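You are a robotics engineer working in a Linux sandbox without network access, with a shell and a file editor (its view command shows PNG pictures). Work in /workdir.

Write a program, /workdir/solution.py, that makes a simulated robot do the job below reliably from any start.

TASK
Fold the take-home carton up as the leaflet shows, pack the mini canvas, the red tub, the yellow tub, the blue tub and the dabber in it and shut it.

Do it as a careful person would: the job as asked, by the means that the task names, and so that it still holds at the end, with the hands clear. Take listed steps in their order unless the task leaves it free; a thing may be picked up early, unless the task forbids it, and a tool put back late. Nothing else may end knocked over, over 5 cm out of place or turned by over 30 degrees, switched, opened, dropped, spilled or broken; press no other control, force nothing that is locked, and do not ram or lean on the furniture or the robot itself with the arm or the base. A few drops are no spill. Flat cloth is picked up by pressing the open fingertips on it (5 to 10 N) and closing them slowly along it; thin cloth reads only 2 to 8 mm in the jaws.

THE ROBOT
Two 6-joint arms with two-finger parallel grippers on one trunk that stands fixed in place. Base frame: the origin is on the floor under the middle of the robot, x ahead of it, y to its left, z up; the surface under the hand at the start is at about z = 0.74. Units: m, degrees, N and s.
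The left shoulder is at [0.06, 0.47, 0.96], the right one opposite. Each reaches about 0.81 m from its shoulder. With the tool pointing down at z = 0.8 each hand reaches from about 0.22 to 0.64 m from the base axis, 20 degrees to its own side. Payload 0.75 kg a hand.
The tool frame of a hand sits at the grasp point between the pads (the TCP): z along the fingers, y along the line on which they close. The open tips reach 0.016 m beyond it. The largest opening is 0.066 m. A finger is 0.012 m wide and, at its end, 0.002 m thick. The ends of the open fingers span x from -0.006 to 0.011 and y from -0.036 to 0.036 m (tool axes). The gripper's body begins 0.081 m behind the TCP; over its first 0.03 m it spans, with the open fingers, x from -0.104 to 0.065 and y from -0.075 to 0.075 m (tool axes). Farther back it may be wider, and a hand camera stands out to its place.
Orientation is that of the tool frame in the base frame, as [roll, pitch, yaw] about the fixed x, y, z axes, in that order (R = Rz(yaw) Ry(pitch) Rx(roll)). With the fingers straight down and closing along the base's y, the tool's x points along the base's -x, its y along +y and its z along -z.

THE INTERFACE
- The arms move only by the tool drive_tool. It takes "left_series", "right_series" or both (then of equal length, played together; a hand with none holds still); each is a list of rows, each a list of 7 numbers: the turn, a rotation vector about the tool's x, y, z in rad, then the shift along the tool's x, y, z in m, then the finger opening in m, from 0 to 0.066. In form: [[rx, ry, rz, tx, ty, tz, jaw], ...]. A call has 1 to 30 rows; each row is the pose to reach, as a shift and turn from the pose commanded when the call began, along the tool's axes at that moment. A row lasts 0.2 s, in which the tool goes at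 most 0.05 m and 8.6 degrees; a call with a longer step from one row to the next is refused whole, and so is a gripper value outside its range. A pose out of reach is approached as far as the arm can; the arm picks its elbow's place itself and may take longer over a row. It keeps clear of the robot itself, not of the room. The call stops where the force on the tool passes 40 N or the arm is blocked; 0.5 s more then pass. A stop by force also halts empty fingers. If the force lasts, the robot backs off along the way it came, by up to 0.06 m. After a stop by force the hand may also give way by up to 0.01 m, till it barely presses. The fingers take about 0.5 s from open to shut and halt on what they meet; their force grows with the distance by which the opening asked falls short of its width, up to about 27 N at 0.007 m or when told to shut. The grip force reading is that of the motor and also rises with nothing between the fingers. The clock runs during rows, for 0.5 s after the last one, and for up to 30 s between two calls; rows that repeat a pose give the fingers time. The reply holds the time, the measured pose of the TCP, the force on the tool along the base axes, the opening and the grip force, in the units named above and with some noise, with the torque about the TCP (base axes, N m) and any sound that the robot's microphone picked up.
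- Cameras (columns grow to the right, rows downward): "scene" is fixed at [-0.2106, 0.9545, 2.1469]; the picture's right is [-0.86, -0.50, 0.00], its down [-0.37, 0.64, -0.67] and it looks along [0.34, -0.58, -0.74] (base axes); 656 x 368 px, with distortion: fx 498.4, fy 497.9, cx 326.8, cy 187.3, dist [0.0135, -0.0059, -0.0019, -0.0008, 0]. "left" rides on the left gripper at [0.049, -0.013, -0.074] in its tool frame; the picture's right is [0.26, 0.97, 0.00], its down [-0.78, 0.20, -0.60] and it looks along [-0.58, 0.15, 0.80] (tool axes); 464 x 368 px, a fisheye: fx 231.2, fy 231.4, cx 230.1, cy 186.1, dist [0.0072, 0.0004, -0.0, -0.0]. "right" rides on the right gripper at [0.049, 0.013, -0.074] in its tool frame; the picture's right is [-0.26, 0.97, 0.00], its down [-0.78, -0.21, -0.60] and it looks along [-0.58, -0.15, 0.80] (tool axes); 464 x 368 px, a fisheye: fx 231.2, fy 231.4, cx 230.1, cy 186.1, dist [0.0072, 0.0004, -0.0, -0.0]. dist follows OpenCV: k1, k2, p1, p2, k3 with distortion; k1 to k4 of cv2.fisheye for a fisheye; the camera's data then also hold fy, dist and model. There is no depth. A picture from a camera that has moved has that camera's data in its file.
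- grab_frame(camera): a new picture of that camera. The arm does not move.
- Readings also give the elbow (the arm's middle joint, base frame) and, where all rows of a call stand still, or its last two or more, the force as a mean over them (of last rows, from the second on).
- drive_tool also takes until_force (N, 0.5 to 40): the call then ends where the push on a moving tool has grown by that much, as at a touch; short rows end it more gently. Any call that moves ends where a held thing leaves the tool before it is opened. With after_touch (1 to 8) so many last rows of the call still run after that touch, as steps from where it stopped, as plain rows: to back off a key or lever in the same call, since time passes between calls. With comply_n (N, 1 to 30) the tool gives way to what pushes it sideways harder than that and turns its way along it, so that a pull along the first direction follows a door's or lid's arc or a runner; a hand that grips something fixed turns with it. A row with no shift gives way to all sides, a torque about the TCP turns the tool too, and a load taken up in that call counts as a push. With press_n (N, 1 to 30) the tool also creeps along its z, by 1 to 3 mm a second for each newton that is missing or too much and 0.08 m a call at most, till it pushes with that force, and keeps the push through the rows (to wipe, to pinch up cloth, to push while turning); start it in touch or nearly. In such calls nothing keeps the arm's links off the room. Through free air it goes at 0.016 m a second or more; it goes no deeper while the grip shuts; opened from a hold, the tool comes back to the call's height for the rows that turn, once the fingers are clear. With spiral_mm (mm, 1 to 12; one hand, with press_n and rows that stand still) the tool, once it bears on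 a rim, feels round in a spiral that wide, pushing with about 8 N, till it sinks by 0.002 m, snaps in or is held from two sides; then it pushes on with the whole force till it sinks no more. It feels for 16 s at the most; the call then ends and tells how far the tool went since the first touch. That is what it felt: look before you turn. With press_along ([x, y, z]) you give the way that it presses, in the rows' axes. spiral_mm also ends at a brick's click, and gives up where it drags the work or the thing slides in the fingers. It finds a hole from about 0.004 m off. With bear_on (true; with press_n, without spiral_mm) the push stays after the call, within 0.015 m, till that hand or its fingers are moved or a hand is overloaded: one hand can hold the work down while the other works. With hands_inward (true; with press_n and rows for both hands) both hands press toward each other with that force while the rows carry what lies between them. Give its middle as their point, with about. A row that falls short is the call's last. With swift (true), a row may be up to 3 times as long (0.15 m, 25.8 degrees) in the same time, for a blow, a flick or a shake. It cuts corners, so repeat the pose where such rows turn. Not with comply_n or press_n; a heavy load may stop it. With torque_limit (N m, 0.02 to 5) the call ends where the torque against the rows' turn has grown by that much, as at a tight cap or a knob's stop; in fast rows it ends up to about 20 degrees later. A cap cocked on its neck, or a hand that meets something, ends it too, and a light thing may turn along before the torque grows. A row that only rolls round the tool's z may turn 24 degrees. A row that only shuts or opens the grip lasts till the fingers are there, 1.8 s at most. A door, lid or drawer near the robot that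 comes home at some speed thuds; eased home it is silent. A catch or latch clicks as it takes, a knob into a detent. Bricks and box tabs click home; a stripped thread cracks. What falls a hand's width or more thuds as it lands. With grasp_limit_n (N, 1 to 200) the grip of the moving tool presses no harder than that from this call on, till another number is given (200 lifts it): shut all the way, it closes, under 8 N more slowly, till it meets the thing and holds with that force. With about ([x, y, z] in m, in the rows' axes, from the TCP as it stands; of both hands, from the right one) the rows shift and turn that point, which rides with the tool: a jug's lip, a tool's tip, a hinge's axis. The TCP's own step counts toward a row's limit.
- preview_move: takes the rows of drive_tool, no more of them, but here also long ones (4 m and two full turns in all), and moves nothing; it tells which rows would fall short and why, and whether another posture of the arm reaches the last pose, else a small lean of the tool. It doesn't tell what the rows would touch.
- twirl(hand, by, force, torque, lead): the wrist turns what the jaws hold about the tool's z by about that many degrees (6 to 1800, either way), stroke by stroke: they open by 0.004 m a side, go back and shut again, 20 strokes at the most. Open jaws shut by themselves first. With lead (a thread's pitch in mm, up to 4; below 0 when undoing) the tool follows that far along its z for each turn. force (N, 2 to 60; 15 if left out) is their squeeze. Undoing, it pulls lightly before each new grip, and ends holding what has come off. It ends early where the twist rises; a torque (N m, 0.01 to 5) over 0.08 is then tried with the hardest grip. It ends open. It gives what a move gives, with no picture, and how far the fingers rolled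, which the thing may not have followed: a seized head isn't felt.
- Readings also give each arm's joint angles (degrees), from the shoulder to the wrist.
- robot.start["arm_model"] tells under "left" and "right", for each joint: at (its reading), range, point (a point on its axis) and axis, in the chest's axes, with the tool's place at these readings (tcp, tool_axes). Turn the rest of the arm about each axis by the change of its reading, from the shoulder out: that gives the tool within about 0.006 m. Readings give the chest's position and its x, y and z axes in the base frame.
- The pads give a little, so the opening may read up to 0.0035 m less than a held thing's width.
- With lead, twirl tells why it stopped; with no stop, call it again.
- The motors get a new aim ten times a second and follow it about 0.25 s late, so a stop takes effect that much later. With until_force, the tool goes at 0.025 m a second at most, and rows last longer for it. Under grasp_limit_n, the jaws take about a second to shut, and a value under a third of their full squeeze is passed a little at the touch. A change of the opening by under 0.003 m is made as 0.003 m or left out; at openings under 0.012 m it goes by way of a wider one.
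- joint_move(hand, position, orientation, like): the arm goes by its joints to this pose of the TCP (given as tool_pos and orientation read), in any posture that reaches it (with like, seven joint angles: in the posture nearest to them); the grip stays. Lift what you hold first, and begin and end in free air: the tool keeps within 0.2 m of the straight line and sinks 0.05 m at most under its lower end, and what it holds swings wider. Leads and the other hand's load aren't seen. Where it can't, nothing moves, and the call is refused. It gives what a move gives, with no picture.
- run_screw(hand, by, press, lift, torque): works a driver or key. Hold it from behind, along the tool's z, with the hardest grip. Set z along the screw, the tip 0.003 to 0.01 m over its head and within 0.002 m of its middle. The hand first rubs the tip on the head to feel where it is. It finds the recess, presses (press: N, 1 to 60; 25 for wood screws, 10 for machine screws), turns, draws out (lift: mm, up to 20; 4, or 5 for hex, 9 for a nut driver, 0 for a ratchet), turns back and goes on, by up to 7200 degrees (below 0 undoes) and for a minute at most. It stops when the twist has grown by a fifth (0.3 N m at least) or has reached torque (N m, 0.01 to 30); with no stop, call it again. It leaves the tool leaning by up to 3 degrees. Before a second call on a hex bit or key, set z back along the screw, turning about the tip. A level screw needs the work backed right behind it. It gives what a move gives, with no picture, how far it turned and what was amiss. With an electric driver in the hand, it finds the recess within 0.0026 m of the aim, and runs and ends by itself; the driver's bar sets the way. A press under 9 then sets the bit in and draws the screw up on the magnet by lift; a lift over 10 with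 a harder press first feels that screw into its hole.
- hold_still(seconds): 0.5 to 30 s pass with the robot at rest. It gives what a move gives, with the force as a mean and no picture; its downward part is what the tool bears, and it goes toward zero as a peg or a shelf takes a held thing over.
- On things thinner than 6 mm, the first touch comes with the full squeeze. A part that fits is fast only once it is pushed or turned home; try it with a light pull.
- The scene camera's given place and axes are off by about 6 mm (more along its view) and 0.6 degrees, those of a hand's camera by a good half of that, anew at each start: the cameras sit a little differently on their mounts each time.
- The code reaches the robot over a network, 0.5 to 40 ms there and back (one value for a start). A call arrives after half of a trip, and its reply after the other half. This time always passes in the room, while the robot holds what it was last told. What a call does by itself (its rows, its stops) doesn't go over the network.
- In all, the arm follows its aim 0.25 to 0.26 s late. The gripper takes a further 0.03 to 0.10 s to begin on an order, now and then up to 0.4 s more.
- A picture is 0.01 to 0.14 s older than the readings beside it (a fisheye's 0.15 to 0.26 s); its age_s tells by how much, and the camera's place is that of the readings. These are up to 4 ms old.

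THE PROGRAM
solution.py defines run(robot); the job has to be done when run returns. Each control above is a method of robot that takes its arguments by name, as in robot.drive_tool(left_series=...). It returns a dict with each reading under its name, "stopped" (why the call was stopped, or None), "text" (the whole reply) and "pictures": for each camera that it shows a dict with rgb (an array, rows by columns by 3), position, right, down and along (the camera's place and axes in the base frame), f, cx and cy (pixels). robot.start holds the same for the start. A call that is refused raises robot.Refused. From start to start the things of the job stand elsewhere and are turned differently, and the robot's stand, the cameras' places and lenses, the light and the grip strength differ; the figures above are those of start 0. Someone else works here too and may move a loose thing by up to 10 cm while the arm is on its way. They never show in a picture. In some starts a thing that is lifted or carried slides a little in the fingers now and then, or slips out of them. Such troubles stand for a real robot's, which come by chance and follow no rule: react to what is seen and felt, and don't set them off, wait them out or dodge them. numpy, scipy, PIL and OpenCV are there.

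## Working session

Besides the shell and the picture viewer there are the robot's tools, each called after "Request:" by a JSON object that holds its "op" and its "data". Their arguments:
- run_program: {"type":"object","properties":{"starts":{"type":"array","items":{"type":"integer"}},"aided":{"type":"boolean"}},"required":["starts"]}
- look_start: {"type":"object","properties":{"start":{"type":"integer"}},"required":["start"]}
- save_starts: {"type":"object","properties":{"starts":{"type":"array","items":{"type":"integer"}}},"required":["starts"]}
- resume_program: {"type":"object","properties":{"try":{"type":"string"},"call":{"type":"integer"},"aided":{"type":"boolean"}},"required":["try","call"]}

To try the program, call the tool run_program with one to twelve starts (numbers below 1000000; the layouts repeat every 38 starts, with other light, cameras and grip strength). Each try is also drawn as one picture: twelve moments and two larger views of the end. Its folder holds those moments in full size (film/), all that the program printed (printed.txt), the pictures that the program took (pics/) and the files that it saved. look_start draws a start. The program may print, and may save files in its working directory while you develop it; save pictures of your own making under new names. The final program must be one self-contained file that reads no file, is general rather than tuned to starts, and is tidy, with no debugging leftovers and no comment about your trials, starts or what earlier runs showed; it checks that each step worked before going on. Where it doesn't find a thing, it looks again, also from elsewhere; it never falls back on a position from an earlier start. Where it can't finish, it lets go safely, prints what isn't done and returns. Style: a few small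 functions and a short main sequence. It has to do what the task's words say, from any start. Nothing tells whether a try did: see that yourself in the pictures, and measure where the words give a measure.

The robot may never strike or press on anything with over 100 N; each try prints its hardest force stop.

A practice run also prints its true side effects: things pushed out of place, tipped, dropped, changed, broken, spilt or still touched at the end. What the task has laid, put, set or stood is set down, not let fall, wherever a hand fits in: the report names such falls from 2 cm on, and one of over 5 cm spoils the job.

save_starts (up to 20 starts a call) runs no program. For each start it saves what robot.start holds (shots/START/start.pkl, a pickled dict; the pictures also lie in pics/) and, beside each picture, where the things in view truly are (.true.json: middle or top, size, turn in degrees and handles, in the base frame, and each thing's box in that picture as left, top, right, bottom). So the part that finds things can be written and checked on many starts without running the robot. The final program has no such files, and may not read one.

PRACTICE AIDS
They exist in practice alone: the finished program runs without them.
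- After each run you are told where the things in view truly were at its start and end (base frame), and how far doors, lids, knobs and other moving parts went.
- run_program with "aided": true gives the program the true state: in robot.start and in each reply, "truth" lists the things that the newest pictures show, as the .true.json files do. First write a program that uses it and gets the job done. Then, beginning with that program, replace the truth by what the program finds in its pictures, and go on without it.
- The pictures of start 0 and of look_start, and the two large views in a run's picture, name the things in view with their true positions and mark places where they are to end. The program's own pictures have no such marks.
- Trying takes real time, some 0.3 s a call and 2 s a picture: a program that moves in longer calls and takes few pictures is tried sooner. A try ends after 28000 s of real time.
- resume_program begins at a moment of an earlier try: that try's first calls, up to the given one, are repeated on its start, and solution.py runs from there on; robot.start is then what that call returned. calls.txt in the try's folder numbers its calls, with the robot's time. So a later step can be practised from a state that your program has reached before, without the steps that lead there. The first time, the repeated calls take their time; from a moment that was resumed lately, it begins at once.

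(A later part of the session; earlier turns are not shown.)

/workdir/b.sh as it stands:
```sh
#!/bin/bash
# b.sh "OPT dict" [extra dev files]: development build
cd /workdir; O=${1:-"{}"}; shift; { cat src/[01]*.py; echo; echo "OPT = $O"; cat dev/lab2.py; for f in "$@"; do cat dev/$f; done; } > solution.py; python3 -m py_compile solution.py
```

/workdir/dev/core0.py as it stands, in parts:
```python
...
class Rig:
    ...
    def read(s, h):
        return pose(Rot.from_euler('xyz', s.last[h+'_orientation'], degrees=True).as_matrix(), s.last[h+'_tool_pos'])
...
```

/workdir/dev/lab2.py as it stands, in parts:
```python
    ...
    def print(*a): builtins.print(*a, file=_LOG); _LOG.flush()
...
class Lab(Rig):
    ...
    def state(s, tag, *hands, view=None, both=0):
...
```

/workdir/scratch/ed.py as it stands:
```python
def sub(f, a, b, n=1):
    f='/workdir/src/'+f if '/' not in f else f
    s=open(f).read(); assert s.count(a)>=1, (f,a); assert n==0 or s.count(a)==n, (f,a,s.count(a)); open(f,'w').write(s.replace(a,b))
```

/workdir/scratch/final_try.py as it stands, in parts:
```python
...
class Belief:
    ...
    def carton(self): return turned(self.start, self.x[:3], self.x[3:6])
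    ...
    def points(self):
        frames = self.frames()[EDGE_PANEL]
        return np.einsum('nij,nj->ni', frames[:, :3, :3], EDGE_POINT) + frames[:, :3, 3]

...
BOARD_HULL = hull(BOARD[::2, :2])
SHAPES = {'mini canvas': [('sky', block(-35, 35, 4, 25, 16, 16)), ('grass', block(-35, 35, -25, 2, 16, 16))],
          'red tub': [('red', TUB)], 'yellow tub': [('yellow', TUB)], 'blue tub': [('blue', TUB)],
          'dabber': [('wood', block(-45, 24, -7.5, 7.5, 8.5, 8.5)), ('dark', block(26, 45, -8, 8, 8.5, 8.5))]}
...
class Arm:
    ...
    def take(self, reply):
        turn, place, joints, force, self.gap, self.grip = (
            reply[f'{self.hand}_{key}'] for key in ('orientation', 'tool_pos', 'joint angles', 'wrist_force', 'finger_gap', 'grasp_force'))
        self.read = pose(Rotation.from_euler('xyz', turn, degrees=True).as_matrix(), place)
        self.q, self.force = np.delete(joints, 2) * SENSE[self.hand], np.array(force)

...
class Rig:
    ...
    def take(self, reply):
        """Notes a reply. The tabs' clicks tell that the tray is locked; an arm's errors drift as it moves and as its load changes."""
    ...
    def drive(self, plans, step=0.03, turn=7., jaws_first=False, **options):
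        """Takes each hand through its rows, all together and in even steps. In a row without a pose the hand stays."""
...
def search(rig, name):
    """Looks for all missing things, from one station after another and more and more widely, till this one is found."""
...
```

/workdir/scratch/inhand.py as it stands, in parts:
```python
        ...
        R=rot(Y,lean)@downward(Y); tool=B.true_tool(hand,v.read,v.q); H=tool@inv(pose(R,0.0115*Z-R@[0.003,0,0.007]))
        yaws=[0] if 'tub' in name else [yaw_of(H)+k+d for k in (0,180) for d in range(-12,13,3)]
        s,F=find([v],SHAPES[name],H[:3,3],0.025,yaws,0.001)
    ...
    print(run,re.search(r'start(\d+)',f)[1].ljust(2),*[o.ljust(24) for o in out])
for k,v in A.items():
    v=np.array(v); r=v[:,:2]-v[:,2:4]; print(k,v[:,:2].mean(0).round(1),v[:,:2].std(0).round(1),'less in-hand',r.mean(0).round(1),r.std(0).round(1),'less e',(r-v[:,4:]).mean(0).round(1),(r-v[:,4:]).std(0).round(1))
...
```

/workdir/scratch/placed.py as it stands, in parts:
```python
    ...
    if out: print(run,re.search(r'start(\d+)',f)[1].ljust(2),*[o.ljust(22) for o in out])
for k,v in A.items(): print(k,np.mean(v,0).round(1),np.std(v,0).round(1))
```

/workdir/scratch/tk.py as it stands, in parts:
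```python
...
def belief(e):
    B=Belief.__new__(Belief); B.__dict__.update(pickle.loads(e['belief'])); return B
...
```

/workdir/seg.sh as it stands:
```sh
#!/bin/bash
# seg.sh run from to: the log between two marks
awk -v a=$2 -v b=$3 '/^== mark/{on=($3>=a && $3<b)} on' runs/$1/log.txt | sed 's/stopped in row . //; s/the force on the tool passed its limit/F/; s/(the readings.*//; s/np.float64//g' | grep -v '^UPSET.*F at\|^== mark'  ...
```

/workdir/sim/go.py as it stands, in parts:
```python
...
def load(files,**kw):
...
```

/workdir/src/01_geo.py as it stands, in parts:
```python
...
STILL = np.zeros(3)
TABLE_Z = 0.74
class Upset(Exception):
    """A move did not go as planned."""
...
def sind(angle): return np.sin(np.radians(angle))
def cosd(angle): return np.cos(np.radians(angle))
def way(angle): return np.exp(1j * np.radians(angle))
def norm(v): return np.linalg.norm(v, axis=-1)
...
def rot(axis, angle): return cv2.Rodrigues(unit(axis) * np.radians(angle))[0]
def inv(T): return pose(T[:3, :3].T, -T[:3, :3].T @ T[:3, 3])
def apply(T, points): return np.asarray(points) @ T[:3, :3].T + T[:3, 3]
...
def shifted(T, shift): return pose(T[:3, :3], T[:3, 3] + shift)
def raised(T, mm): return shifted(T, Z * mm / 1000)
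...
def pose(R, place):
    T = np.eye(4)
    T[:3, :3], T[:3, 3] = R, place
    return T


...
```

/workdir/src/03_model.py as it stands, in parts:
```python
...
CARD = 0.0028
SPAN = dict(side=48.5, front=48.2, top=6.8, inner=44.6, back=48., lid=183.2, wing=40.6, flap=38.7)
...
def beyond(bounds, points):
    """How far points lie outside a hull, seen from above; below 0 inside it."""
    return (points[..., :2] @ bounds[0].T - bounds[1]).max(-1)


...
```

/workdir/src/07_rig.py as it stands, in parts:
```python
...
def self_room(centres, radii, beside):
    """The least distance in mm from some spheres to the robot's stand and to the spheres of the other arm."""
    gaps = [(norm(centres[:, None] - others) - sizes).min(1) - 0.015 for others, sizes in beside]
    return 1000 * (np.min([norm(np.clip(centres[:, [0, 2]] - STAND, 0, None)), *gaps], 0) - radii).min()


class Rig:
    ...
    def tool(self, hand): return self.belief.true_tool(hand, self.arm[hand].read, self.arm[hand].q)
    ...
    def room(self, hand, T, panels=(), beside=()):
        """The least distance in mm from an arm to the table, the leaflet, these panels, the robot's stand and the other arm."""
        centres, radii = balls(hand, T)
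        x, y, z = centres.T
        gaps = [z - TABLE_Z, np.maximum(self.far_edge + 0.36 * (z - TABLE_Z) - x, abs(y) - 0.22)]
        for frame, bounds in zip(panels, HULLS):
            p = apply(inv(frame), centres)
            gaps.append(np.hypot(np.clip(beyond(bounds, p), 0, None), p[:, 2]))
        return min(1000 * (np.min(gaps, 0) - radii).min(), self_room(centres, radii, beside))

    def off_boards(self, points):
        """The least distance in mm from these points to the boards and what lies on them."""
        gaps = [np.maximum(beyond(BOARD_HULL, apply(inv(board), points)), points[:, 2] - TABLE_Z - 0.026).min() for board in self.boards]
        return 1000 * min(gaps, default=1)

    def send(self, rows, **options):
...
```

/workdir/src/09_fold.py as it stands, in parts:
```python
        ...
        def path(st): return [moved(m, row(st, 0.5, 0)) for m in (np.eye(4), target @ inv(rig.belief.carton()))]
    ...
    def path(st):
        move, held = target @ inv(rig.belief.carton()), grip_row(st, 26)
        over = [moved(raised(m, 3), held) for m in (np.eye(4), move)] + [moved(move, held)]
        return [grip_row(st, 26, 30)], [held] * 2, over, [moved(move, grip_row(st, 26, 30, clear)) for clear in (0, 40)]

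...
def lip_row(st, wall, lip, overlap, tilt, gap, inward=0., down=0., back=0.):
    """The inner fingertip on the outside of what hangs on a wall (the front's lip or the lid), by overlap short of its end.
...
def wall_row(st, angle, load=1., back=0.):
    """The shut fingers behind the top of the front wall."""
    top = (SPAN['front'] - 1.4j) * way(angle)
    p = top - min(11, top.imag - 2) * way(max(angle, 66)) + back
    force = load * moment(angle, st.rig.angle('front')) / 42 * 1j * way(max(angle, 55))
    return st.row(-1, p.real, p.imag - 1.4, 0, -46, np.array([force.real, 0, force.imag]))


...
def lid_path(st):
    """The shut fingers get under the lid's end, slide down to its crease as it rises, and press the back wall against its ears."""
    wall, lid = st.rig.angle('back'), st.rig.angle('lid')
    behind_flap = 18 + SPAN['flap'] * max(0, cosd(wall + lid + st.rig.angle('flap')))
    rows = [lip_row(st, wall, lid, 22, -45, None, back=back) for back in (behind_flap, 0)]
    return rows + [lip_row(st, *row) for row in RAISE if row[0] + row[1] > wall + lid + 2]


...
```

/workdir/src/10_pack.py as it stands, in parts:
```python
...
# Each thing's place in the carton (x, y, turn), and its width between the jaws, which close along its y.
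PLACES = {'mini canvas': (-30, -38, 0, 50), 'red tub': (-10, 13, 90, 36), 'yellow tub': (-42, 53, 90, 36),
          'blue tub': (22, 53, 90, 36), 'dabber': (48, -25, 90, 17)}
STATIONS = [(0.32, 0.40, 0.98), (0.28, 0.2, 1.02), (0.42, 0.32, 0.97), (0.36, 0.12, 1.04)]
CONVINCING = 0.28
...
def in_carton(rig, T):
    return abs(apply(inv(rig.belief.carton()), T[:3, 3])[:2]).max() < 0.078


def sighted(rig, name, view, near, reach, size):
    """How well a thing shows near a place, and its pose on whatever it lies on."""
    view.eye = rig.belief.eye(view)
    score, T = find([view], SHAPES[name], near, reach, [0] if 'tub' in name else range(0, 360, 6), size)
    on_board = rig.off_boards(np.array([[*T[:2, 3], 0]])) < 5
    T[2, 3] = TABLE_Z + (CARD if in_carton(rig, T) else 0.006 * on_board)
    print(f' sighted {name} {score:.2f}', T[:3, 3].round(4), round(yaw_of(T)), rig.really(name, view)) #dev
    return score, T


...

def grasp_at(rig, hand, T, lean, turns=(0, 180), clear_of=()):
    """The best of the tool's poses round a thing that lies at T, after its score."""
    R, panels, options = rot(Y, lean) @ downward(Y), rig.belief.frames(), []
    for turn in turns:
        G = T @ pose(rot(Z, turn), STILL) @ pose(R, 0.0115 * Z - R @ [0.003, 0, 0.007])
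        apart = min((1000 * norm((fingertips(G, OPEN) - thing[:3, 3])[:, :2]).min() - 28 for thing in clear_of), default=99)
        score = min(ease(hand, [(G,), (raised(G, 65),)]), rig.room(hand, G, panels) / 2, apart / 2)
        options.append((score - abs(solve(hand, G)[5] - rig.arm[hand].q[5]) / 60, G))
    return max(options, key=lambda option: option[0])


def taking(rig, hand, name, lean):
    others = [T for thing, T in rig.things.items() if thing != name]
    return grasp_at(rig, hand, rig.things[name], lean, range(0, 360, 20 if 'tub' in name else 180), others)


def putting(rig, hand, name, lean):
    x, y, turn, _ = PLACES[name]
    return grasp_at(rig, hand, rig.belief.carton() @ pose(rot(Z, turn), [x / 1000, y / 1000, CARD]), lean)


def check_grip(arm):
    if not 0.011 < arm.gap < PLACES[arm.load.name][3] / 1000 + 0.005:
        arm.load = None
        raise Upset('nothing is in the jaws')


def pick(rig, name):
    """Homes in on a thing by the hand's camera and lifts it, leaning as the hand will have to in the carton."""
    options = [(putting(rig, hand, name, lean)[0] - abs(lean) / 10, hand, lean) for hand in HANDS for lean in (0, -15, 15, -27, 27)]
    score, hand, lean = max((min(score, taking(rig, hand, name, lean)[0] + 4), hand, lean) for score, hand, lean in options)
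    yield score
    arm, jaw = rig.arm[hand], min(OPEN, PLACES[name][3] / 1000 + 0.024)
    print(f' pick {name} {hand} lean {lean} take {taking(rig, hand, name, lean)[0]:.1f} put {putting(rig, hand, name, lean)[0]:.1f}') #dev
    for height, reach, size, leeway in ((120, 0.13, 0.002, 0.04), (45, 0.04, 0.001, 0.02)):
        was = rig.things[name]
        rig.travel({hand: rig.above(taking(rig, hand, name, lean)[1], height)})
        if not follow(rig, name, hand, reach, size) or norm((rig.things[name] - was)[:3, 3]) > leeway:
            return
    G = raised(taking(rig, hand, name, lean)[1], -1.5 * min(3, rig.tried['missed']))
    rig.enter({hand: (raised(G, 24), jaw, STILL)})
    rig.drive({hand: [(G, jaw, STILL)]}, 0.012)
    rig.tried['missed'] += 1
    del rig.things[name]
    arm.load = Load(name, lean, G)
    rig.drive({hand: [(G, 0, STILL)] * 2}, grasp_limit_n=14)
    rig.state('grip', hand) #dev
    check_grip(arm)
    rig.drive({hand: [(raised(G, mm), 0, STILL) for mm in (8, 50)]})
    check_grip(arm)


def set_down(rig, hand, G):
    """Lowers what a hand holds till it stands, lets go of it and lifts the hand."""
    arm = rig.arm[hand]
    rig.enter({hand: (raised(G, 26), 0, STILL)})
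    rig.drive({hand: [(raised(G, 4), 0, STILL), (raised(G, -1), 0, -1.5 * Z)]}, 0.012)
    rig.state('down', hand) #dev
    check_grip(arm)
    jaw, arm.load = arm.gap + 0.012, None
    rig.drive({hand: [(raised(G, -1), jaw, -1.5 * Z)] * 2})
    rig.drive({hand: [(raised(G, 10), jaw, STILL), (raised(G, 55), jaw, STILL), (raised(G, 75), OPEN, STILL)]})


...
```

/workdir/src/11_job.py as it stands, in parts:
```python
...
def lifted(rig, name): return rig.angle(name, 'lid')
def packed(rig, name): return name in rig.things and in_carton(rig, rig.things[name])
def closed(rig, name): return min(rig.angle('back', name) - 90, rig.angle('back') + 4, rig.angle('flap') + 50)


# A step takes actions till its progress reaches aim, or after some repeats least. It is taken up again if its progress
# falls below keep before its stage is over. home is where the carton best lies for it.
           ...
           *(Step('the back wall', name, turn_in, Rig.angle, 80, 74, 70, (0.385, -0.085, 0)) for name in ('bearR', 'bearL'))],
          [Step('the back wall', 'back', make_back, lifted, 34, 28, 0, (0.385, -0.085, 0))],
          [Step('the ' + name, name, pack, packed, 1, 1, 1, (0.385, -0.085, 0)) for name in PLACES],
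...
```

```bash
cd /workdir && ls runs/045_start15 | head; df -h . | tail -1; python3 scratch/inhand.py 045 r
```

```text
calls.txt
film
film.png
log.pkl
log.txt
pics
printed.txt
solution.py
states.pkl
/dev/vda        252G  4.1G   78G   5% /
045 3 
045 6  m0:-3,-7 h-5,-1 0.61     r-27:-4,-4 h-1,2 0.52    y-15:2,10 h1,5 0.49      b-27:5,1 h0,3 0.54       d0:-0,0 h-0,-2 0.33     
045 9  m0:3,6 h4,1 0.63         r15:-3,1 h-0,-5 0.51     y0:0,-5 h-1,-2 0.43      b15:0,10 h0,4 0.51       d0:-1,-8 h0,-7 0.38     
045 10 m0:1,-3 h1,0 0.59        r-27:1,3 h1,16 0.38      y-15:2,1 h0,-4 0.52      b-27:1,-5 h-5,10 0.42    d0:-0,-3 h-1,1 0.35     
045 12 m0:5,-1 h2,2 0.64        r-27:-3,19 h2,5 0.50     y-15:2,4 h1,3 0.50       b-27:-0,-1 h-1,1 0.53    d0:-3,3 h-0,2 0.34      
045 14 m0:3,-4 h2,-1 0.51       r-27:-6,16 h-0,7 0.50    y-15:-2,-8 h1,0 0.51     b-27:-5,0 h-1,3 0.52     d0:-4,-2 h-1,-1 0.20    
045 15 m0:-2,8 h1,1 0.58        y0:-0,4 h-1,8 0.41       b15:-3,5 h0,2 0.50       d0:0,-1 h0,3 0.24       
045 17 m0:-5,7 h3,1 0.56        r-27:-0,-2 h1,1 0.51     y-15:2,2 h0,1 0.50       b-27:-8,0 h-1,-2 0.56    d0:-4,7 h0,0 0.37       
045 18 m0:-4,1 h-1,1 0.55       r-27:4,10 h0,-3 0.48     y0:-1,4 h1,0 0.47        b-15:0,-0 h-1,-0 0.52    d0:-1,6 h-1,6 0.35      
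045 19 m0:-1,9 h2,1 0.60        r15:3,-0 h0,-2 0.51      y0:-3,-1 h0,-3 0.44      b15:4,5 h-0,3 0.51       d0:2,-4 h1,-4 0.30      
045 39 m0:1,4 h8,-2 0.61        r-27:-0,9 h1,8 0.49      y-15:-2,7 h-0,2 0.50     b-15:-3,5 h1,2 0.52      d0:-2,-1 h-2,-0 0.36    
045 49 m0:-4,-2 h-1,-1 0.65     r-27:2,6 h1,-0 0.52      y-15:0,5 h0,5 0.47       b-27:-1,3 h-1,6 0.50     d0:0,-8 h-1,-3 0.40     
m [-0.6  1.6] [3.1 5.4] less in-hand [-2.   1.3] [3.3 5. ] less e [-2.3 -0.3] [2.5 4.3]
r [-0.5  5.8] [3.1 7.2] less in-hand [-1.   2.9] [3. 8.] less e [-1.4  3.5] [2.2 6.7]
y [0. 2.] [1.8 4.9] less in-hand [-0.2  0.7] [1.8 4. ] less e [-0.9  2. ] [2.3 2.4]
b [-0.9  2.1] [3.6 4. ] less in-hand [-0.1 -0.9] [3.9 5.4] less e [-0.7 -0.6] [2.6 4. ]
d [-1.2 -1. ] [1.8 4.6] less in-hand [-0.8 -0.6] [1.7 3.2] less e [-0.1 -0.2] [1.3 2.7]
```

View /workdir/scratch/a.png

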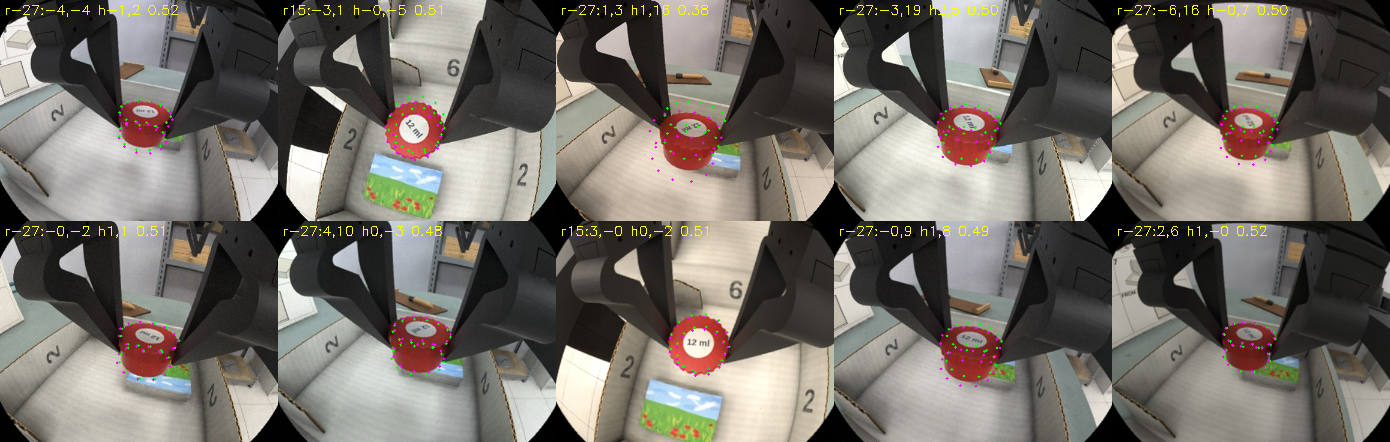

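```bash
cd /workdir && python3 - <<'EOF'
import sys; sys.path.insert(0,'scratch')
from ed import sub
sub('10_pack.py', """PLACES = {'mini canvas': (-30, -38, 0, 50), 'red tub': (-10, 13, 90, 36), 'yellow tub': (-42, 53, 90, 36),
          'blue tub': (22, 53, 90, 36), 'dabber': (48, -25, 90, 17)}
""", """PLACES = {'mini canvas': (-35, -39, 0, 50), 'red tub': (1, 21, 90, 36), 'yellow tub': (-42, 57, 90, 36),
          'blue tub': (43, 57, 90, 36), 'dabber': (48, -28, 90, 17)}
""")
sub('10_pack.py', '''def putting(rig, hand, name, lean):
    x, y, turn, _ = PLACES[name]
    return grasp_at(rig, hand, rig.belief.carton() @ pose(rot(Z, turn), [x / 1000, y / 1000, CARD]), lean)
''', '''def nook(rig, name):
    """A thing's place in the carton, moved off the things that have come to lie near it, and further once it has been blocked."""
    def extent(thing, T): return apply(T, np.vstack([part for _, part in SHAPES[thing]])) @ ways.T

    (x, y, turn, _), ways = PLACES[name], np.array([[cosd(a), sind(a), 0] for a in range(0, 360, 15)])
    T = pose(rot(Z, turn), [x / 1000, y / 1000, CARD])
    for thing in [thing for thing in PLACES if thing != name and packed(rig, thing)]:
        apart = extent(name, T).min(0) - extent(thing, inv(rig.belief.carton()) @ rig.things[thing]).max(0)
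        T = shifted(T, ways[apart.argmax()] * np.clip(0.6 * (0.018 + 0.014 * rig.tried['blocked'] - apart.max()), 0, 0.016))
    return rig.belief.carton() @ pose(T[:3, :3], np.clip(T[:3, 3], [-0.046, -0.039, 0], [0.05, 0.063, CARD]))


def putting(rig, hand, name, lean):
    return grasp_at(rig, hand, nook(rig, name), lean)
''')
sub('10_pack.py', '''def sighted(rig''', '''def packed(rig, name):
    return name in rig.things and in_carton(rig, rig.things[name])


def sighted(rig''')
sub('11_job.py', "def packed(rig, name): return name in rig.things and in_carton(rig, rig.things[name])\n", "")
sub('10_pack.py', '''    rig.state('down', hand) #dev
    check_grip(arm)
''', '''    rig.state('down', hand) #dev
    check_grip(arm)
    if (rig.tool(hand) - G)[2, 3] > 0.0085 and in_carton(rig, G) and rig.tried['blocked'] < 2:
        rig.tried['blocked'] += 1
        raise Upset(f'the {arm.load.name} has landed on something')
''')
sub('07_rig.py', '''        return min(1000 * (np.min(gaps, 0) - radii).min(), self_room(centres, radii, beside))

    def off_boards(self, points):
        """The least distance in mm from these points to the boards and what lies on them."""
        gaps = [np.maximum(beyond(BOARD_HULL, apply(inv(board), points)), points[:, 2] - TABLE_Z - 0.026).min() for board in self.boards]
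        return 1000 * min(gaps, default=1)
''', '''        return min(1000 * (np.min(gaps, 0) - radii).min(), self.off_boards(centres, radii), self_room(centres, radii, beside))

    def off_boards(self, points, radii=0.):
        """The least distance in mm from these points or spheres to the boards and what lies on them."""
        gaps = [np.maximum(beyond(BOARD_HULL, apply(inv(board), points)), points[:, 2] - TABLE_Z - 0.026) - radii for board in self.boards]
        return 1000 * np.min(gaps, initial=1)
''')
sub('07_rig.py', "from an arm to the table, the leaflet, these panels, the robot's stand", "from an arm to the table, the leaflet, these panels, the boards, the robot's stand")
sub('09_fold.py', "rows = [lip_row(st, wall, lid, 22, -45, None, back=back)", "rows = [lip_row(st, wall, lid, 22, -37, None, back=back)")
sub('09_fold.py', '''    top = (SPAN['front'] - 1.4j) * way(angle)
    p = top - min(11, top.imag - 2) * way(max(angle, 66)) + back
''', '''    top, tilt = (SPAN['front'] - 1.4j) * way(angle), np.interp(angle, [20, 45], [-41, -46])
    p = top - min(11, top.imag - 2) * way(max(angle, 112 + tilt)) + back
''')
sub('09_fold.py', "p.imag - 1.4, 0, -46, np.array([force.real", "p.imag - 1.4, 0, tilt, np.array([force.real")
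sub('11_job.py', "make_back, lifted, 34, 28, 0,", "make_back, lifted, 31, 27, 0,")
EOF
grep -n "def off_boards" -A4 src/07_rig.py; grep -h -A3 'ACT back raise_back' runs/04[35]_start*/log.txt | grep -c stances; for f in runs/045_start*/log.txt; do echo $f $(awk '/^ACT back raise_back/{on=1} on&&/  -> /{print $0; on=0}' $f | grep -o 'back=[^ ]*\|lid=[^ ]*' | tr '\n' ' '); done
```

```text
126:    def off_boards(self, points, radii=0.):
127-        """The least distance in mm from these points or spheres to the boards and what lies on them."""
128-        gaps = [np.maximum(beyond(BOARD_HULL, apply(inv(board), points)), points[:, 2] - TABLE_Z - 0.026) - radii for board in self.boards]
129-        return 1000 * np.min(gaps, initial=1)
130-
45
runs/045_start10/log.txt back=35(nan)
runs/045_start12/log.txt back=33(nan)
runs/045_start14/log.txt back=32(nan) lid=8(nan)
runs/045_start15/log.txt back=34(nan)
runs/045_start17/log.txt back=34(nan)
runs/045_start18/log.txt back=35(nan)
runs/045_start19/log.txt back=11(nan) back=33(nan)
runs/045_start3/log.txt
runs/045_start39/log.txt back=31(nan) back=36(nan)
runs/045_start49/log.txt back=34(nan)
runs/045_start6/log.txt back=36(nan)
runs/045_start9/log.txt back=34(nan)
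```

```bash
cd /workdir && cat > scratch/boards.py <<'EOF'
import pickle,glob,sys,re,numpy as np
for run in sys.argv[1].split(','):
  for f in sorted(glob.glob(f'runs/{run}_start*/log.pkl'),key=lambda f:int(re.search(r'start(\d+)',f)[1])):
    h=open(f,'rb'); first={}; worst={}; 
    while True:
        try: e=pickle.load(h)
        except EOFError: break
        for n,t in e['truth'].items():
            if 'board' in n:
                p=np.array([*t['centre'][:2],t['yaw']]); first.setdefault(n,p); d=1000*np.linalg.norm((p-first[n])[:2])
                w=worst.setdefault(n,[(0,0,0,'')])
                if abs(d-w[-1][0])>4: w.append((round(d),round(p[2]-first[n][2]),e['n'],e['doing']))
    print(f.split('/')[1],{n:w[1:] for n,w in worst.items() if w[1:]})
EOF
python3 scratch/boards.py 045
```

```text
045_start3 {}
045_start6 {'tub board': [(6, 0, 665, 'pick')]}
045_start9 {'canvas board': [(13, 5, 155, 'fold_ear')]}
045_start10 {}
045_start12 {'canvas board': [(31, 8, 946, 'search')], 'tub board': [(13, 0, 946, 'search'), (27, 1, 994, 'pick'), (42, 1, 1012, 'pick'), (46, 1, 1030, 'pick')]}
045_start14 {'tub board': [(13, 1, 747, 'pick'), (26, 1, 765, 'pick'), (33, 2, 783, 'pick')]}
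045_start15 {'canvas board': [(11, -3, 211, 'fold_ear')]}
045_start17 {}
045_start18 {}
045_start19 {'tub board': [(9, 0, 562, 'search')]}
045_start39 {'canvas board': [(9, -1, 627, 'search')], 'tub board': [(12, 1, 663, 'pick'), (25, 1, 681, 'pick'), (30, 1, 698, 'pick')]}
045_start49 {}
```

```bash
cd /workdir && W=190 ./seg.sh 045_start12 975 1040; python3 - <<'EOF'
import pickle
for run,lo in (('045_start12',930),('045_start39',620)):
  h=open(f'/workdir/runs/{run}/log.pkl','rb')
  while True:
    try: e=pickle.load(h)
    except EOFError: break
    if lo<e['n']<lo+110 and 'tub board' in e['truth']: print(e['n'],e['doing'],e['tag'],*[(n[:6],t['centre'],t['yaw']) for n,t in e['truth'].items() if 'tub' in n])
EOF
```

```text
ACT red tub place 4
 see 986 rl 0.77 0.78x59 0.77x124 top-5 inner+4 mm+9
 #989 down | l [-9 13 7] e[1 4 2] F[-4 5 8] gap 33.6/14 | | [0.394, -0.092, 0.741] 0.0 0
 sighted red tub 0.51 [ 0.3741 -0.0642  0.7428] 0 true [0.381, -0.06, 0.753] 124.0
  -> 992 t=1228 [ 0.385 -0.089] -1
ACT yellow tub pick 12.1
 pick yellow tub left lean -15 take 10.3 put 13.6
 sighted yellow tub 0.45 [0.494  0.2975 0.746 ] 0 true [0.502, 0.301, 0.756] -58.0
 sighted yellow tub 0.50 [0.494  0.2945 0.746 ] 0 true [0.502, 0.301, 0.756] -58.0
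 #1000 grip | l [101 383 11] e[2 -2 3] F[-6 3 8] gap 34.6/13 | | [0.39, -0.09, 0.741] 0.0 0
  -> 1001 t=1238 [ 0.385 -0.089] -1
ACT yellow tub place 4
 see 1004 rl 0.82 0.85x50 0.82x200 top-5
 #1007 down | l [-41 50  5] e[1 -1 0] F[1 -3 3] gap 34.2/13 | | [0.39, -0.09, 0.741] 0.0 0
 sighted yellow tub 0.49 [ 0.3441 -0.0321  0.7428] 0 true [0.35, -0.033, 0.753] -10.0
  -> 1010 t=1247 [ 0.383 -0.089] -2
ACT blue tub pick 10.0
 pick blue tub left lean -27 take 14.2 put 12.7
 sighted blue tub 0.59 [0.5315 0.306  0.746 ] 0 true [0.54, 0.311, 0.756] -5.0
 sighted blue tub 0.59 [0.5325 0.304  0.746 ] 0 true [0.54, 0.311, 0.756] -5.0
 #1018 grip | l [142 393  9] e[2 -1 1] F[-6 1 2] gap 34.9/12 | | [0.39, -0.09, 0.741] 0.0 0
  -> 1019 t=1258 [ 0.383 -0.089] -2
ACT blue tub place 4
 see 1022 rl 0.82 0.85x52 0.82x197 top-5 inner+4 mm+9
 #1025 down | l [23 46 7] e[1 -3 3] F[-8 8 6] gap 34.9/12 | | [0.39, -0.09, 0.741] 0.0 0
 sighted blue tub 0.55 [ 0.4043 -0.0396  0.7428] 0 true [0.412, -0.038, 0.753] -37.0
  -> 1028 t=1268 [ 0.381 -0.089] -1
ACT dabber pick 13.9
 pick dabber right lean 0 take 14.3 put 13.9
 sighted dabber 0.63 [ 0.383 -0.527  0.746] 108 true [0.396, -0.533, 0.754] 107.0
 sighted dabber 0.71 [ 0.385 -0.53   0.746] 108 true [0.396, -0.533, 0.754] 107.0
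 #1036 grip | r [16 -443  9] e[3 -3 -1] F[-0 0 3] gap 16.3/14 | | [0.39, -0.09, 0.741] 0.0 0
  -> 1037 t=1279 [ 0.381 -0.089] -1
ACT dabber place 4
 see 1040 lr 0.79 0.00x0 0.79x66 top-5 inner+4 flap+5 bearR+4 mm+8
 #1043 down | r [46 -26  4] e[-2 -1 0] F[3 2 7] gap 16.3/14 | bearR=91 | [0.39, -0.09, 0.741] 0.0 0
 sighted dabber 0.62 [ 0.4234 -0.1133  0.7428] 84 true [0.435, -0.112, 0.751] 89.0
  -> 1046 t=1288 [ 0.382 -0.088] -1
DONE 3 1288
946 search look ('yellow', [0.494, 0.306, 0.756], -59.0) ('blue t', [0.527, 0.32, 0.756], -4.0) ('red tu', [0.357, 0.367, 0.756], -106.0) ('tub bo', [0.437, 0.353, 0.749], -106.0)
946 search mini canvas ('yellow', [0.494, 0.306, 0.756], -59.0) ('blue t', [0.527, 0.32, 0.756], -4.0) ('red tu', [0.357, 0.367, 0.756], -106.0) ('tub bo', [0.437, 0.353, 0.749], -106.0)
946 search mini canvas ('yellow', [0.494, 0.306, 0.756], -59.0) ('blue t', [0.527, 0.32, 0.756], -4.0) ('red tu', [0.357, 0.367, 0.756], -106.0) ('tub bo', [0.437, 0.353, 0.749], -106.0)
946 search red tub ('yellow', [0.494, 0.306, 0.756], -59.0) ('blue t', [0.527, 0.32, 0.756], -4.0) ('red tu', [0.357, 0.367, 0.756], -106.0) ('tub bo', [0.437, 0.353, 0.749], -106.0)
946 search red tub ('yellow', [0.494, 0.306, 0.756], -59.0) ('blue t', [0.527, 0.32, 0.756], -4.0) ('red tu', [0.357, 0.367, 0.756], -106.0) ('tub bo', [0.437, 0.353, 0.749], -106.0)
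946 search yellow tub ('yellow', [0.494, 0.306, 0.756], -59.0) ('blue t', [0.527, 0.32, 0.756], -4.0) ('red tu', [0.357, 0.367, 0.756], -106.0) ('tub bo', [0.437, 0.353, 0.749], -106.0)
946 search yellow tub ('yellow', [0.494, 0.306, 0.756], -59.0) ('blue t', [0.527, 0.32, 0.756], -4.0) ('red tu', [0.357, 0.367, 0.756], -106.0) ('tub bo', [0.437, 0.353, 0.749], -106.0)
946 search blue tub ('yellow', [0.494, 0.306, 0.756], -59.0) ('blue t', [0.527, 0.32, 0.756], -4.0) ('red tu', [0.357, 0.367, 0.756], -106.0) ('tub bo', [0.437, 0.353, 0.749], -106.0)
946 search blue tub ('yellow', [0.494, 0.306, 0.756], -59.0) ('blue t', [0.527, 0.32, 0.756], -4.0) ('red tu', [0.357, 0.367, 0.756], -106.0) ('tub bo', [0.437, 0.353, 0.749], -106.0)
946 search dabber ('yellow', [0.494, 0.306, 0.756], -59.0) ('blue t', [0.527, 0.32, 0.756], -4.0) ('red tu', [0.357, 0.367, 0.756], -106.0) ('tub bo', [0.437, 0.353, 0.749], -106.0)
946 search dabber ('yellow', [0.494, 0.306, 0.756], -59.0) ('blue t', [0.527, 0.32, 0.756], -4.0) ('red tu', [0.357, 0.367, 0.756], -106.0) ('tub bo', [0.437, 0.353, 0.749], -106.0)
948 pick mini canvas ('yellow', [0.494, 0.306, 0.756], -59.0) ('blue t', [0.527, 0.32, 0.756], -4.0) ('red tu', [0.357, 0.367, 0.756], -106.0) ('tub bo', [0.437, 0.353, 0.749], -106.0)
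950 pick mini canvas ('yellow', [0.494, 0.306, 0.756], -59.0) ('blue t', [0.527, 0.32, 0.756], -4.0) ('red tu', [0.357, 0.367, 0.756], -106.0) ('tub bo', [0.437, 0.353, 0.749], -106.0)
976 pick red tub ('yellow', [0.494, 0.306, 0.756], -59.0) ('blue t', [0.527, 0.32, 0.756], -4.0) ('red tu', [0.357, 0.367, 0.756], -106.0) ('tub bo', [0.437, 0.353, 0.749], -106.0)
978 pick red tub ('yellow', [0.494, 0.306, 0.756], -59.0) ('blue t', [0.527, 0.32, 0.756], -4.0) ('red tu', [0.357, 0.367, 0.756], -106.0) ('tub bo', [0.437, 0.353, 0.749], -106.0)
994 pick yellow tub ('yellow', [0.502, 0.301, 0.756], -58.0) ('blue t', [0.535, 0.316, 0.756], -4.0) ('red tu', [0.381, -0.06, 0.753], 124.0) ('tub bo', [0.449, 0.345, 0.749], -105.0)
996 pick yellow tub ('yellow', [0.502, 0.301, 0.756], -58.0) ('blue t', [0.535, 0.316, 0.756], -4.0) ('red tu', [0.381, -0.06, 0.753], 124.0) ('tub bo', [0.449, 0.345, 0.749], -105.0)
1012 pick blue tub ('yellow', [0.35, -0.033, 0.753], -10.0) ('blue t', [0.54, 0.311, 0.756], -5.0) ('red tu', [0.383, -0.064, 0.753], 125.0) ('tub bo', [0.459, 0.334, 0.749], -105.0)
1014 pick blue tub ('yellow', [0.35, -0.033, 0.753], -10.0) ('blue t', [0.54, 0.311, 0.756], -5.0) ('red tu', [0.383, -0.064, 0.753], 125.0) ('tub bo', [0.459, 0.334, 0.749], -105.0)
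1030 pick dabber ('yellow', [0.35, -0.033, 0.753], -10.0) ('blue t', [0.412, -0.038, 0.753], -37.0) ('red tu', [0.382, -0.064, 0.753], 127.0) ('tub bo', [0.464, 0.333, 0.749], -105.0)
1032 pick dabber ('yellow', [0.35, -0.033, 0.753], -10.0) ('blue t', [0.412, -0.038, 0.753], -37.0) ('red tu', [0.382, -0.064, 0.753], 127.0) ('tub bo', [0.464, 0.333, 0.749], -105.0)
627 search look ('blue t', [0.443, 0.444, 0.756], 19.0) ('red tu', [0.318, 0.373, 0.756], -61.0) ('yellow', [0.38, 0.41, 0.756], -21.0) ('tub bo', [0.384, 0.42, 0.749], -61.0)
627 search mini canvas ('blue t', [0.443, 0.444, 0.756], 19.0) ('red tu', [0.318, 0.373, 0.756], -61.0) ('yellow', [0.38, 0.41, 0.756], -21.0) ('tub bo', [0.384, 0.42, 0.749], -61.0)
627 search mini canvas ('blue t', [0.443, 0.444, 0.756], 19.0) ('red tu', [0.318, 0.373, 0.756], -61.0) ('yellow', [0.38, 0.41, 0.756], -21.0) ('tub bo', [0.384, 0.42, 0.749], -61.0)
627 search red tub ('blue t', [0.443, 0.444, 0.756], 19.0) ('red tu', [0.318, 0.373, 0.756], -61.0) ('yellow', [0.38, 0.41, 0.756], -21.0) ('tub bo', [0.384, 0.42, 0.749], -61.0)
627 search red tub ('blue t', [0.443, 0.444, 0.756], 19.0) ('red tu', [0.318, 0.373, 0.756], -61.0) ('yellow', [0.38, 0.41, 0.756], -21.0) ('tub bo', [0.384, 0.42, 0.749], -61.0)
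627 search yellow tub ('blue t', [0.443, 0.444, 0.756], 19.0) ('red tu', [0.318, 0.373, 0.756], -61.0) ('yellow', [0.38, 0.41, 0.756], -21.0) ('tub bo', [0.384, 0.42, 0.749], -61.0)
627 search yellow tub ('blue t', [0.443, 0.444, 0.756], 19.0) ('red tu', [0.318, 0.373, 0.756], -61.0) ('yellow', [0.38, 0.41, 0.756], -21.0) ('tub bo', [0.384, 0.42, 0.749], -61.0)
627 search blue tub ('blue t', [0.443, 0.444, 0.756], 19.0) ('red tu', [0.318, 0.373, 0.756], -61.0) ('yellow', [0.38, 0.41, 0.756], -21.0) ('tub bo', [0.384, 0.42, 0.749], -61.0)
627 search blue tub ('blue t', [0.443, 0.444, 0.756], 19.0) ('red tu', [0.318, 0.373, 0.756], -61.0) ('yellow', [0.38, 0.41, 0.756], -21.0) ('tub bo', [0.384, 0.42, 0.749], -61.0)
627 search dabber ('blue t', [0.443, 0.444, 0.756], 19.0) ('red tu', [0.318, 0.373, 0.756], -61.0) ('yellow', [0.38, 0.41, 0.756], -21.0) ('tub bo', [0.384, 0.42, 0.749], -61.0)
627 search dabber ('blue t', [0.443, 0.444, 0.756], 19.0) ('red tu', [0.318, 0.373, 0.756], -61.0) ('yellow', [0.38, 0.41, 0.756], -21.0) ('tub bo', [0.384, 0.42, 0.749], -61.0)
629 pick mini canvas ('blue t', [0.443, 0.444, 0.756], 19.0) ('red tu', [0.318, 0.373, 0.756], -61.0) ('yellow', [0.38, 0.41, 0.756], -21.0) ('tub bo', [0.384, 0.42, 0.749], -61.0)
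631 pick mini canvas ('blue t', [0.443, 0.444, 0.756], 19.0) ('red tu', [0.318, 0.373, 0.756], -61.0) ('yellow', [0.38, 0.41, 0.756], -21.0) ('tub bo', [0.384, 0.42, 0.749], -61.0)
646 pick red tub ('blue t', [0.443, 0.444, 0.756], 19.0) ('red tu', [0.318, 0.373, 0.756], -61.0) ('yellow', [0.38, 0.41, 0.756], -21.0) ('tub bo', [0.384, 0.42, 0.749], -61.0)
648 pick red tub ('blue t', [0.443, 0.444, 0.756], 19.0) ('red tu', [0.318, 0.373, 0.756], -61.0) ('yellow', [0.38, 0.41, 0.756], -21.0) ('tub bo', [0.384, 0.42, 0.749], -61.0)
663 pick yellow tub ('blue t', [0.451, 0.44, 0.756], 20.0) ('red tu', [0.387, -0.06, 0.753], 175.0) ('yellow', [0.389, 0.404, 0.756], -21.0) ('tub bo', [0.394, 0.413, 0.749], -60.0)
665 pick yellow tub ('blue t', [0.451, 0.44, 0.756], 20.0) ('red tu', [0.387, -0.06, 0.753], 175.0) ('yellow', [0.389, 0.404, 0.756], -21.0) ('tub bo', [0.394, 0.413, 0.749], -60.0)
681 pick blue tub ('blue t', [0.457, 0.437, 0.756], 20.0) ('red tu', [0.384, -0.059, 0.753], 175.0) ('yellow', [0.35, -0.022, 0.753], 8.0) ('tub bo', [0.405, 0.407, 0.749], -60.0)
683 pick blue tub ('blue t', [0.457, 0.437, 0.756], 20.0) ('red tu', [0.384, -0.059, 0.753], 175.0) ('yellow', [0.35, -0.022, 0.753], 8.0) ('tub bo', [0.405, 0.407, 0.749], -60.0)
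698 pick dabber ('blue t', [0.41, -0.023, 0.753], -14.0) ('red tu', [0.381, -0.059, 0.753], 175.0) ('yellow', [0.347, -0.022, 0.753], 9.0) ('tub bo', [0.412, 0.41, 0.749], -60.0)
700 pick dabber ('blue t', [0.41, -0.023, 0.753], -14.0) ('red tu', [0.381, -0.059, 0.753], 175.0) ('yellow', [0.347, -0.022, 0.753], 9.0) ('tub bo', [0.412, 0.41, 0.749], -60.0)
```

```bash
cd /workdir && python3 - <<'EOF'
s=open('scratch/inhand.py').read()
s=s.replace("""        yaws=[0]""","""        t=e['truth'].get(name); tc=e['truth'].get('carton'); C=B.carton()
        if t and tc:
            d=1000*((np.array(t['centre'])-[*(np.array(tc['centre'])-C[:3,3])[:2],0]-H[:3,3])@C[:3,:3])-[0,0,10 if 'tub' in name else 8]; A.setdefault(name[0],[]).append([*q,*d])
            out.append(f"{name[0]}{lean}:{q[0]:.0f},{q[1]:.0f} [{d[0]:.0f},{d[1]:.0f},{d[2]:.0f}] t{t.get('tilt')}")
        continue
        yaws=[0]""")
s=s[:s.index('for k,v in A.items()')]+"for k,v in A.items(): print(k,np.mean(v,0).round(1),np.std(v,0).round(1))\n"
open('scratch/inhand2.py','w').write(s)
EOF
python3 scratch/inhand2.py 045
```

```text
045 3 
045 6  m0:-3,-7 [-6,-2,5] t3    r-27:-4,-4 [-1,-1,-2] t3 y-15:2,10 [-0,5,-2] t2   b-27:5,1 [1,2,-0] t2     d0:-0,0 [1,6,2] t2      
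045 9  m0:3,6 [2,5,1] t2        r15:-3,1 [-0,-3,-0] t3   y0:0,-5 [-1,-1,-1] t3    b15:0,10 [-0,4,-1] t2    d0:-1,-8 [-0,-5,3] t3   
045 10 m0:1,-3 [1,-4,6] t0      r-27:1,3 [-0,4,-7] t2    y-15:2,1 [1,-2,1] t0     b-27:1,-5 [1,-1,-6] t1   d0:-0,-3 [1,-2,-5] t3   
045 12 m0:5,-1 [5,1,-1] t3      r-27:-3,19 [-2,12,-1] t1 y-15:2,4 [-0,4,0] t3     b-27:-0,-1 [-1,1,-1] t2  d0:-3,3 [1,-1,0] t2     
045 14 m0:3,-4 [2,0,-2] t2      r-27:-6,16 [-4,13,-0] t2 y-15:-2,-8 [-4,1,-1] t0  b-27:-5,0 [-4,2,-0] t2   d0:-4,-2 [0,-1,3] t2    
045 15 m0:-2,8 [-1,3,1] t1      y0:-0,4 [-2,3,5] t3      b15:-3,5 [-0,0,1] t2     d0:0,-1 [-1,-2,1] t2    
045 17 m0:-5,7 [-2,4,2] t1      r-27:-0,-2 [0,2,-2] t2   y-15:2,2 [1,0,1] t0      b-27:-8,0 [-1,-1,-0] t1  d0:-4,7 [-2,5,-3] t2    
045 18 m0:-4,1 [-3,1,2] t1      r-27:4,10 [1,10,3] t3    y0:-1,4 [0,5,5] t1       b-15:0,-0 [-1,-2,-2] t0  d0:-1,6 [-0,10,3] t1    
045 19 m0:-1,9 [-0,3,1] t2      r15:3,-0 [1,-0,0] t3     y0:-3,-1 [-1,-0,2] t3    b15:4,5 [-1,6,-3] t2     d0:2,-4 [0,-5,1] t2     
045 39 m0:1,4 [3,4,-8] t3       r-27:-0,9 [1,10,1] t1    y-15:-2,7 [1,3,2] t3     b-15:-3,5 [-2,5,-0] t1   d0:-2,-1 [1,-0,2] t2    
045 49 m0:-4,-2 [-0,-1,0] t1    r-27:2,6 [1,6,0] t1      y-15:0,5 [3,7,1] t1      b-27:-1,3 [2,3,-1] t1    d0:0,-8 [-1,-6,-0] t1   
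m [-0.6  1.6  0.2  1.2  0.7] [3.1 5.4 3.  2.6 3.5]
r [-0.5  5.8 -0.3  5.1 -0.8] [3.1 7.2 1.4 5.6 2.5]
y [ 0.   2.  -0.3  2.3  1.1] [1.8 4.9 1.7 2.8 2.1]
b [-0.9  2.1 -0.6  1.8 -1.1] [3.6 4.  1.5 2.6 1.8]
d [-1.2 -1.  -0.  -0.1  0.7] [1.8 4.6 0.8 4.8 2.4]
```

```bash
cd /workdir && python3 - <<'EOF'
import glob,re
for f in sorted(glob.glob('runs/045_start*/log.txt'),key=lambda f:int(re.search(r'start(\d+)',f)[1])):
    T=open(f).read()
    print(f[9:16],*[f"{m[1][0]}{m[2]}:{','.join(m[3].split())} F{m[4].split()[2]}".ljust(22) for m in re.finditer(r' pick (\w+) ?\w* \w+ lean (\S+) take.*?\n(?:(?! pick ).*\n)*? #\d+ grip \| . \[.*?\] e\[(.*?)\] F\[(.*?)\]',T)])
EOF
```

```text
start3/
start6/ m0:7,-1,3 F6           m0:4,1,2 F6            r-27:1,1,-0 F2         y-15:4,-3,2 F4         b-27:3,-0,-0 F3        d0:1,-2,-1 F3         
start9/ m0:2,2,-2 F3           r15:5,1,1 F3           y0:2,-1,-0 F4          b15:4,1,2 F3           d0:3,-2,-1 F4         
start10 m0:1,2,-2 F3           r-27:6,2,0 F2          y-15:-2,1,-1 F3        b-27:6,1,4 F3          d0:2,-3,-0 F4         
start12 m0:-1,-1,-1 F5         r-27:4,1,3 F11         y-15:2,-2,3 F8         b-27:2,-1,1 F2         d0:3,-3,-1 F3         
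start14 m0:-2,-0,-0 F2         r-27:1,-3,3 F16        y-15:3,-1,2 F10        b-27:3,2,3 F7          d0:4,-2,-0 F3         
start15 m0:-0,1,-1 F3          r-27:5,-1,2 F3         y0:1,-1,-1 F5          b15:1,0,0 F3           d0:-2,-1,-2 F3        
start17 m0:2,3,0 F3            r-27:1,-1,1 F4         y-15:2,-1,1 F3         b-27:-2,-1,-2 F4       d0:-1,-1,-1 F2        
start18 m0:2,-1,0 F2           r-27:6,-3,3 F4         y0:5,-1,0 F3           b-15:-2,-4,-2 F3       d0:3,-1,-0 F2         
start19 m0:1,-0,-4 F3          r15:1,2,0 F9           y0:0,-0,1 F3           b15:4,-2,1 F3          d0:2,-5,-1 F3         
start39 m0:5,2,4 F4            r-27:-1,2,4 F19        y-15:6,-2,3 F10        b-15:-1,-4,1 F6        d0:1,2,-1 F3          
start49 m0:1,-2,0 F3           r-27:-3,-2,-0 F4       y-15:3,-1,2 F2         b-27:2,-4,1 F4         d0:1,-2,-1 F3         
```

```bash
cd /workdir && python3 - <<'EOF'
import sys; sys.path.insert(0,'scratch')
from ed import sub
sub('10_pack.py', "def grasp_at(rig, hand, T, lean, turns", "def grasp_at(rig, hand, name, T, lean, turns")
sub('10_pack.py', "pose(R, 0.0115 * Z - R @ [0.003, 0, 0.007])", "pose(R, (0.0145 if 'tub' in name else 0.0115) * Z - R @ [0.003, 0, 0.007])")
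sub('10_pack.py', "grasp_at(rig, hand, rig.things[name], lean,", "grasp_at(rig, hand, name, rig.things[name], lean,")
sub('10_pack.py', "grasp_at(rig, hand, nook(rig, name), lean)", "grasp_at(rig, hand, name, nook(rig, name), lean)")
sub('10_pack.py', "'red tub': (1, 21, 90, 36)", "'red tub': (1, 19, 90, 36)")
sub('10_pack.py', '''    rig.tried['missed'] += 1
''', '''    rig.state('low', hand) #dev
    if arm.force[2] > 6:  # fingertips that bear on the board would drag it along as they shut
        G = raised(G, 3)
        rig.drive({hand: [(G, jaw, STILL)]})
    rig.tried['missed'] += 1
''')
EOF
./b.sh "dict(log=1,until=1900)"
```

```text
(no output)
```

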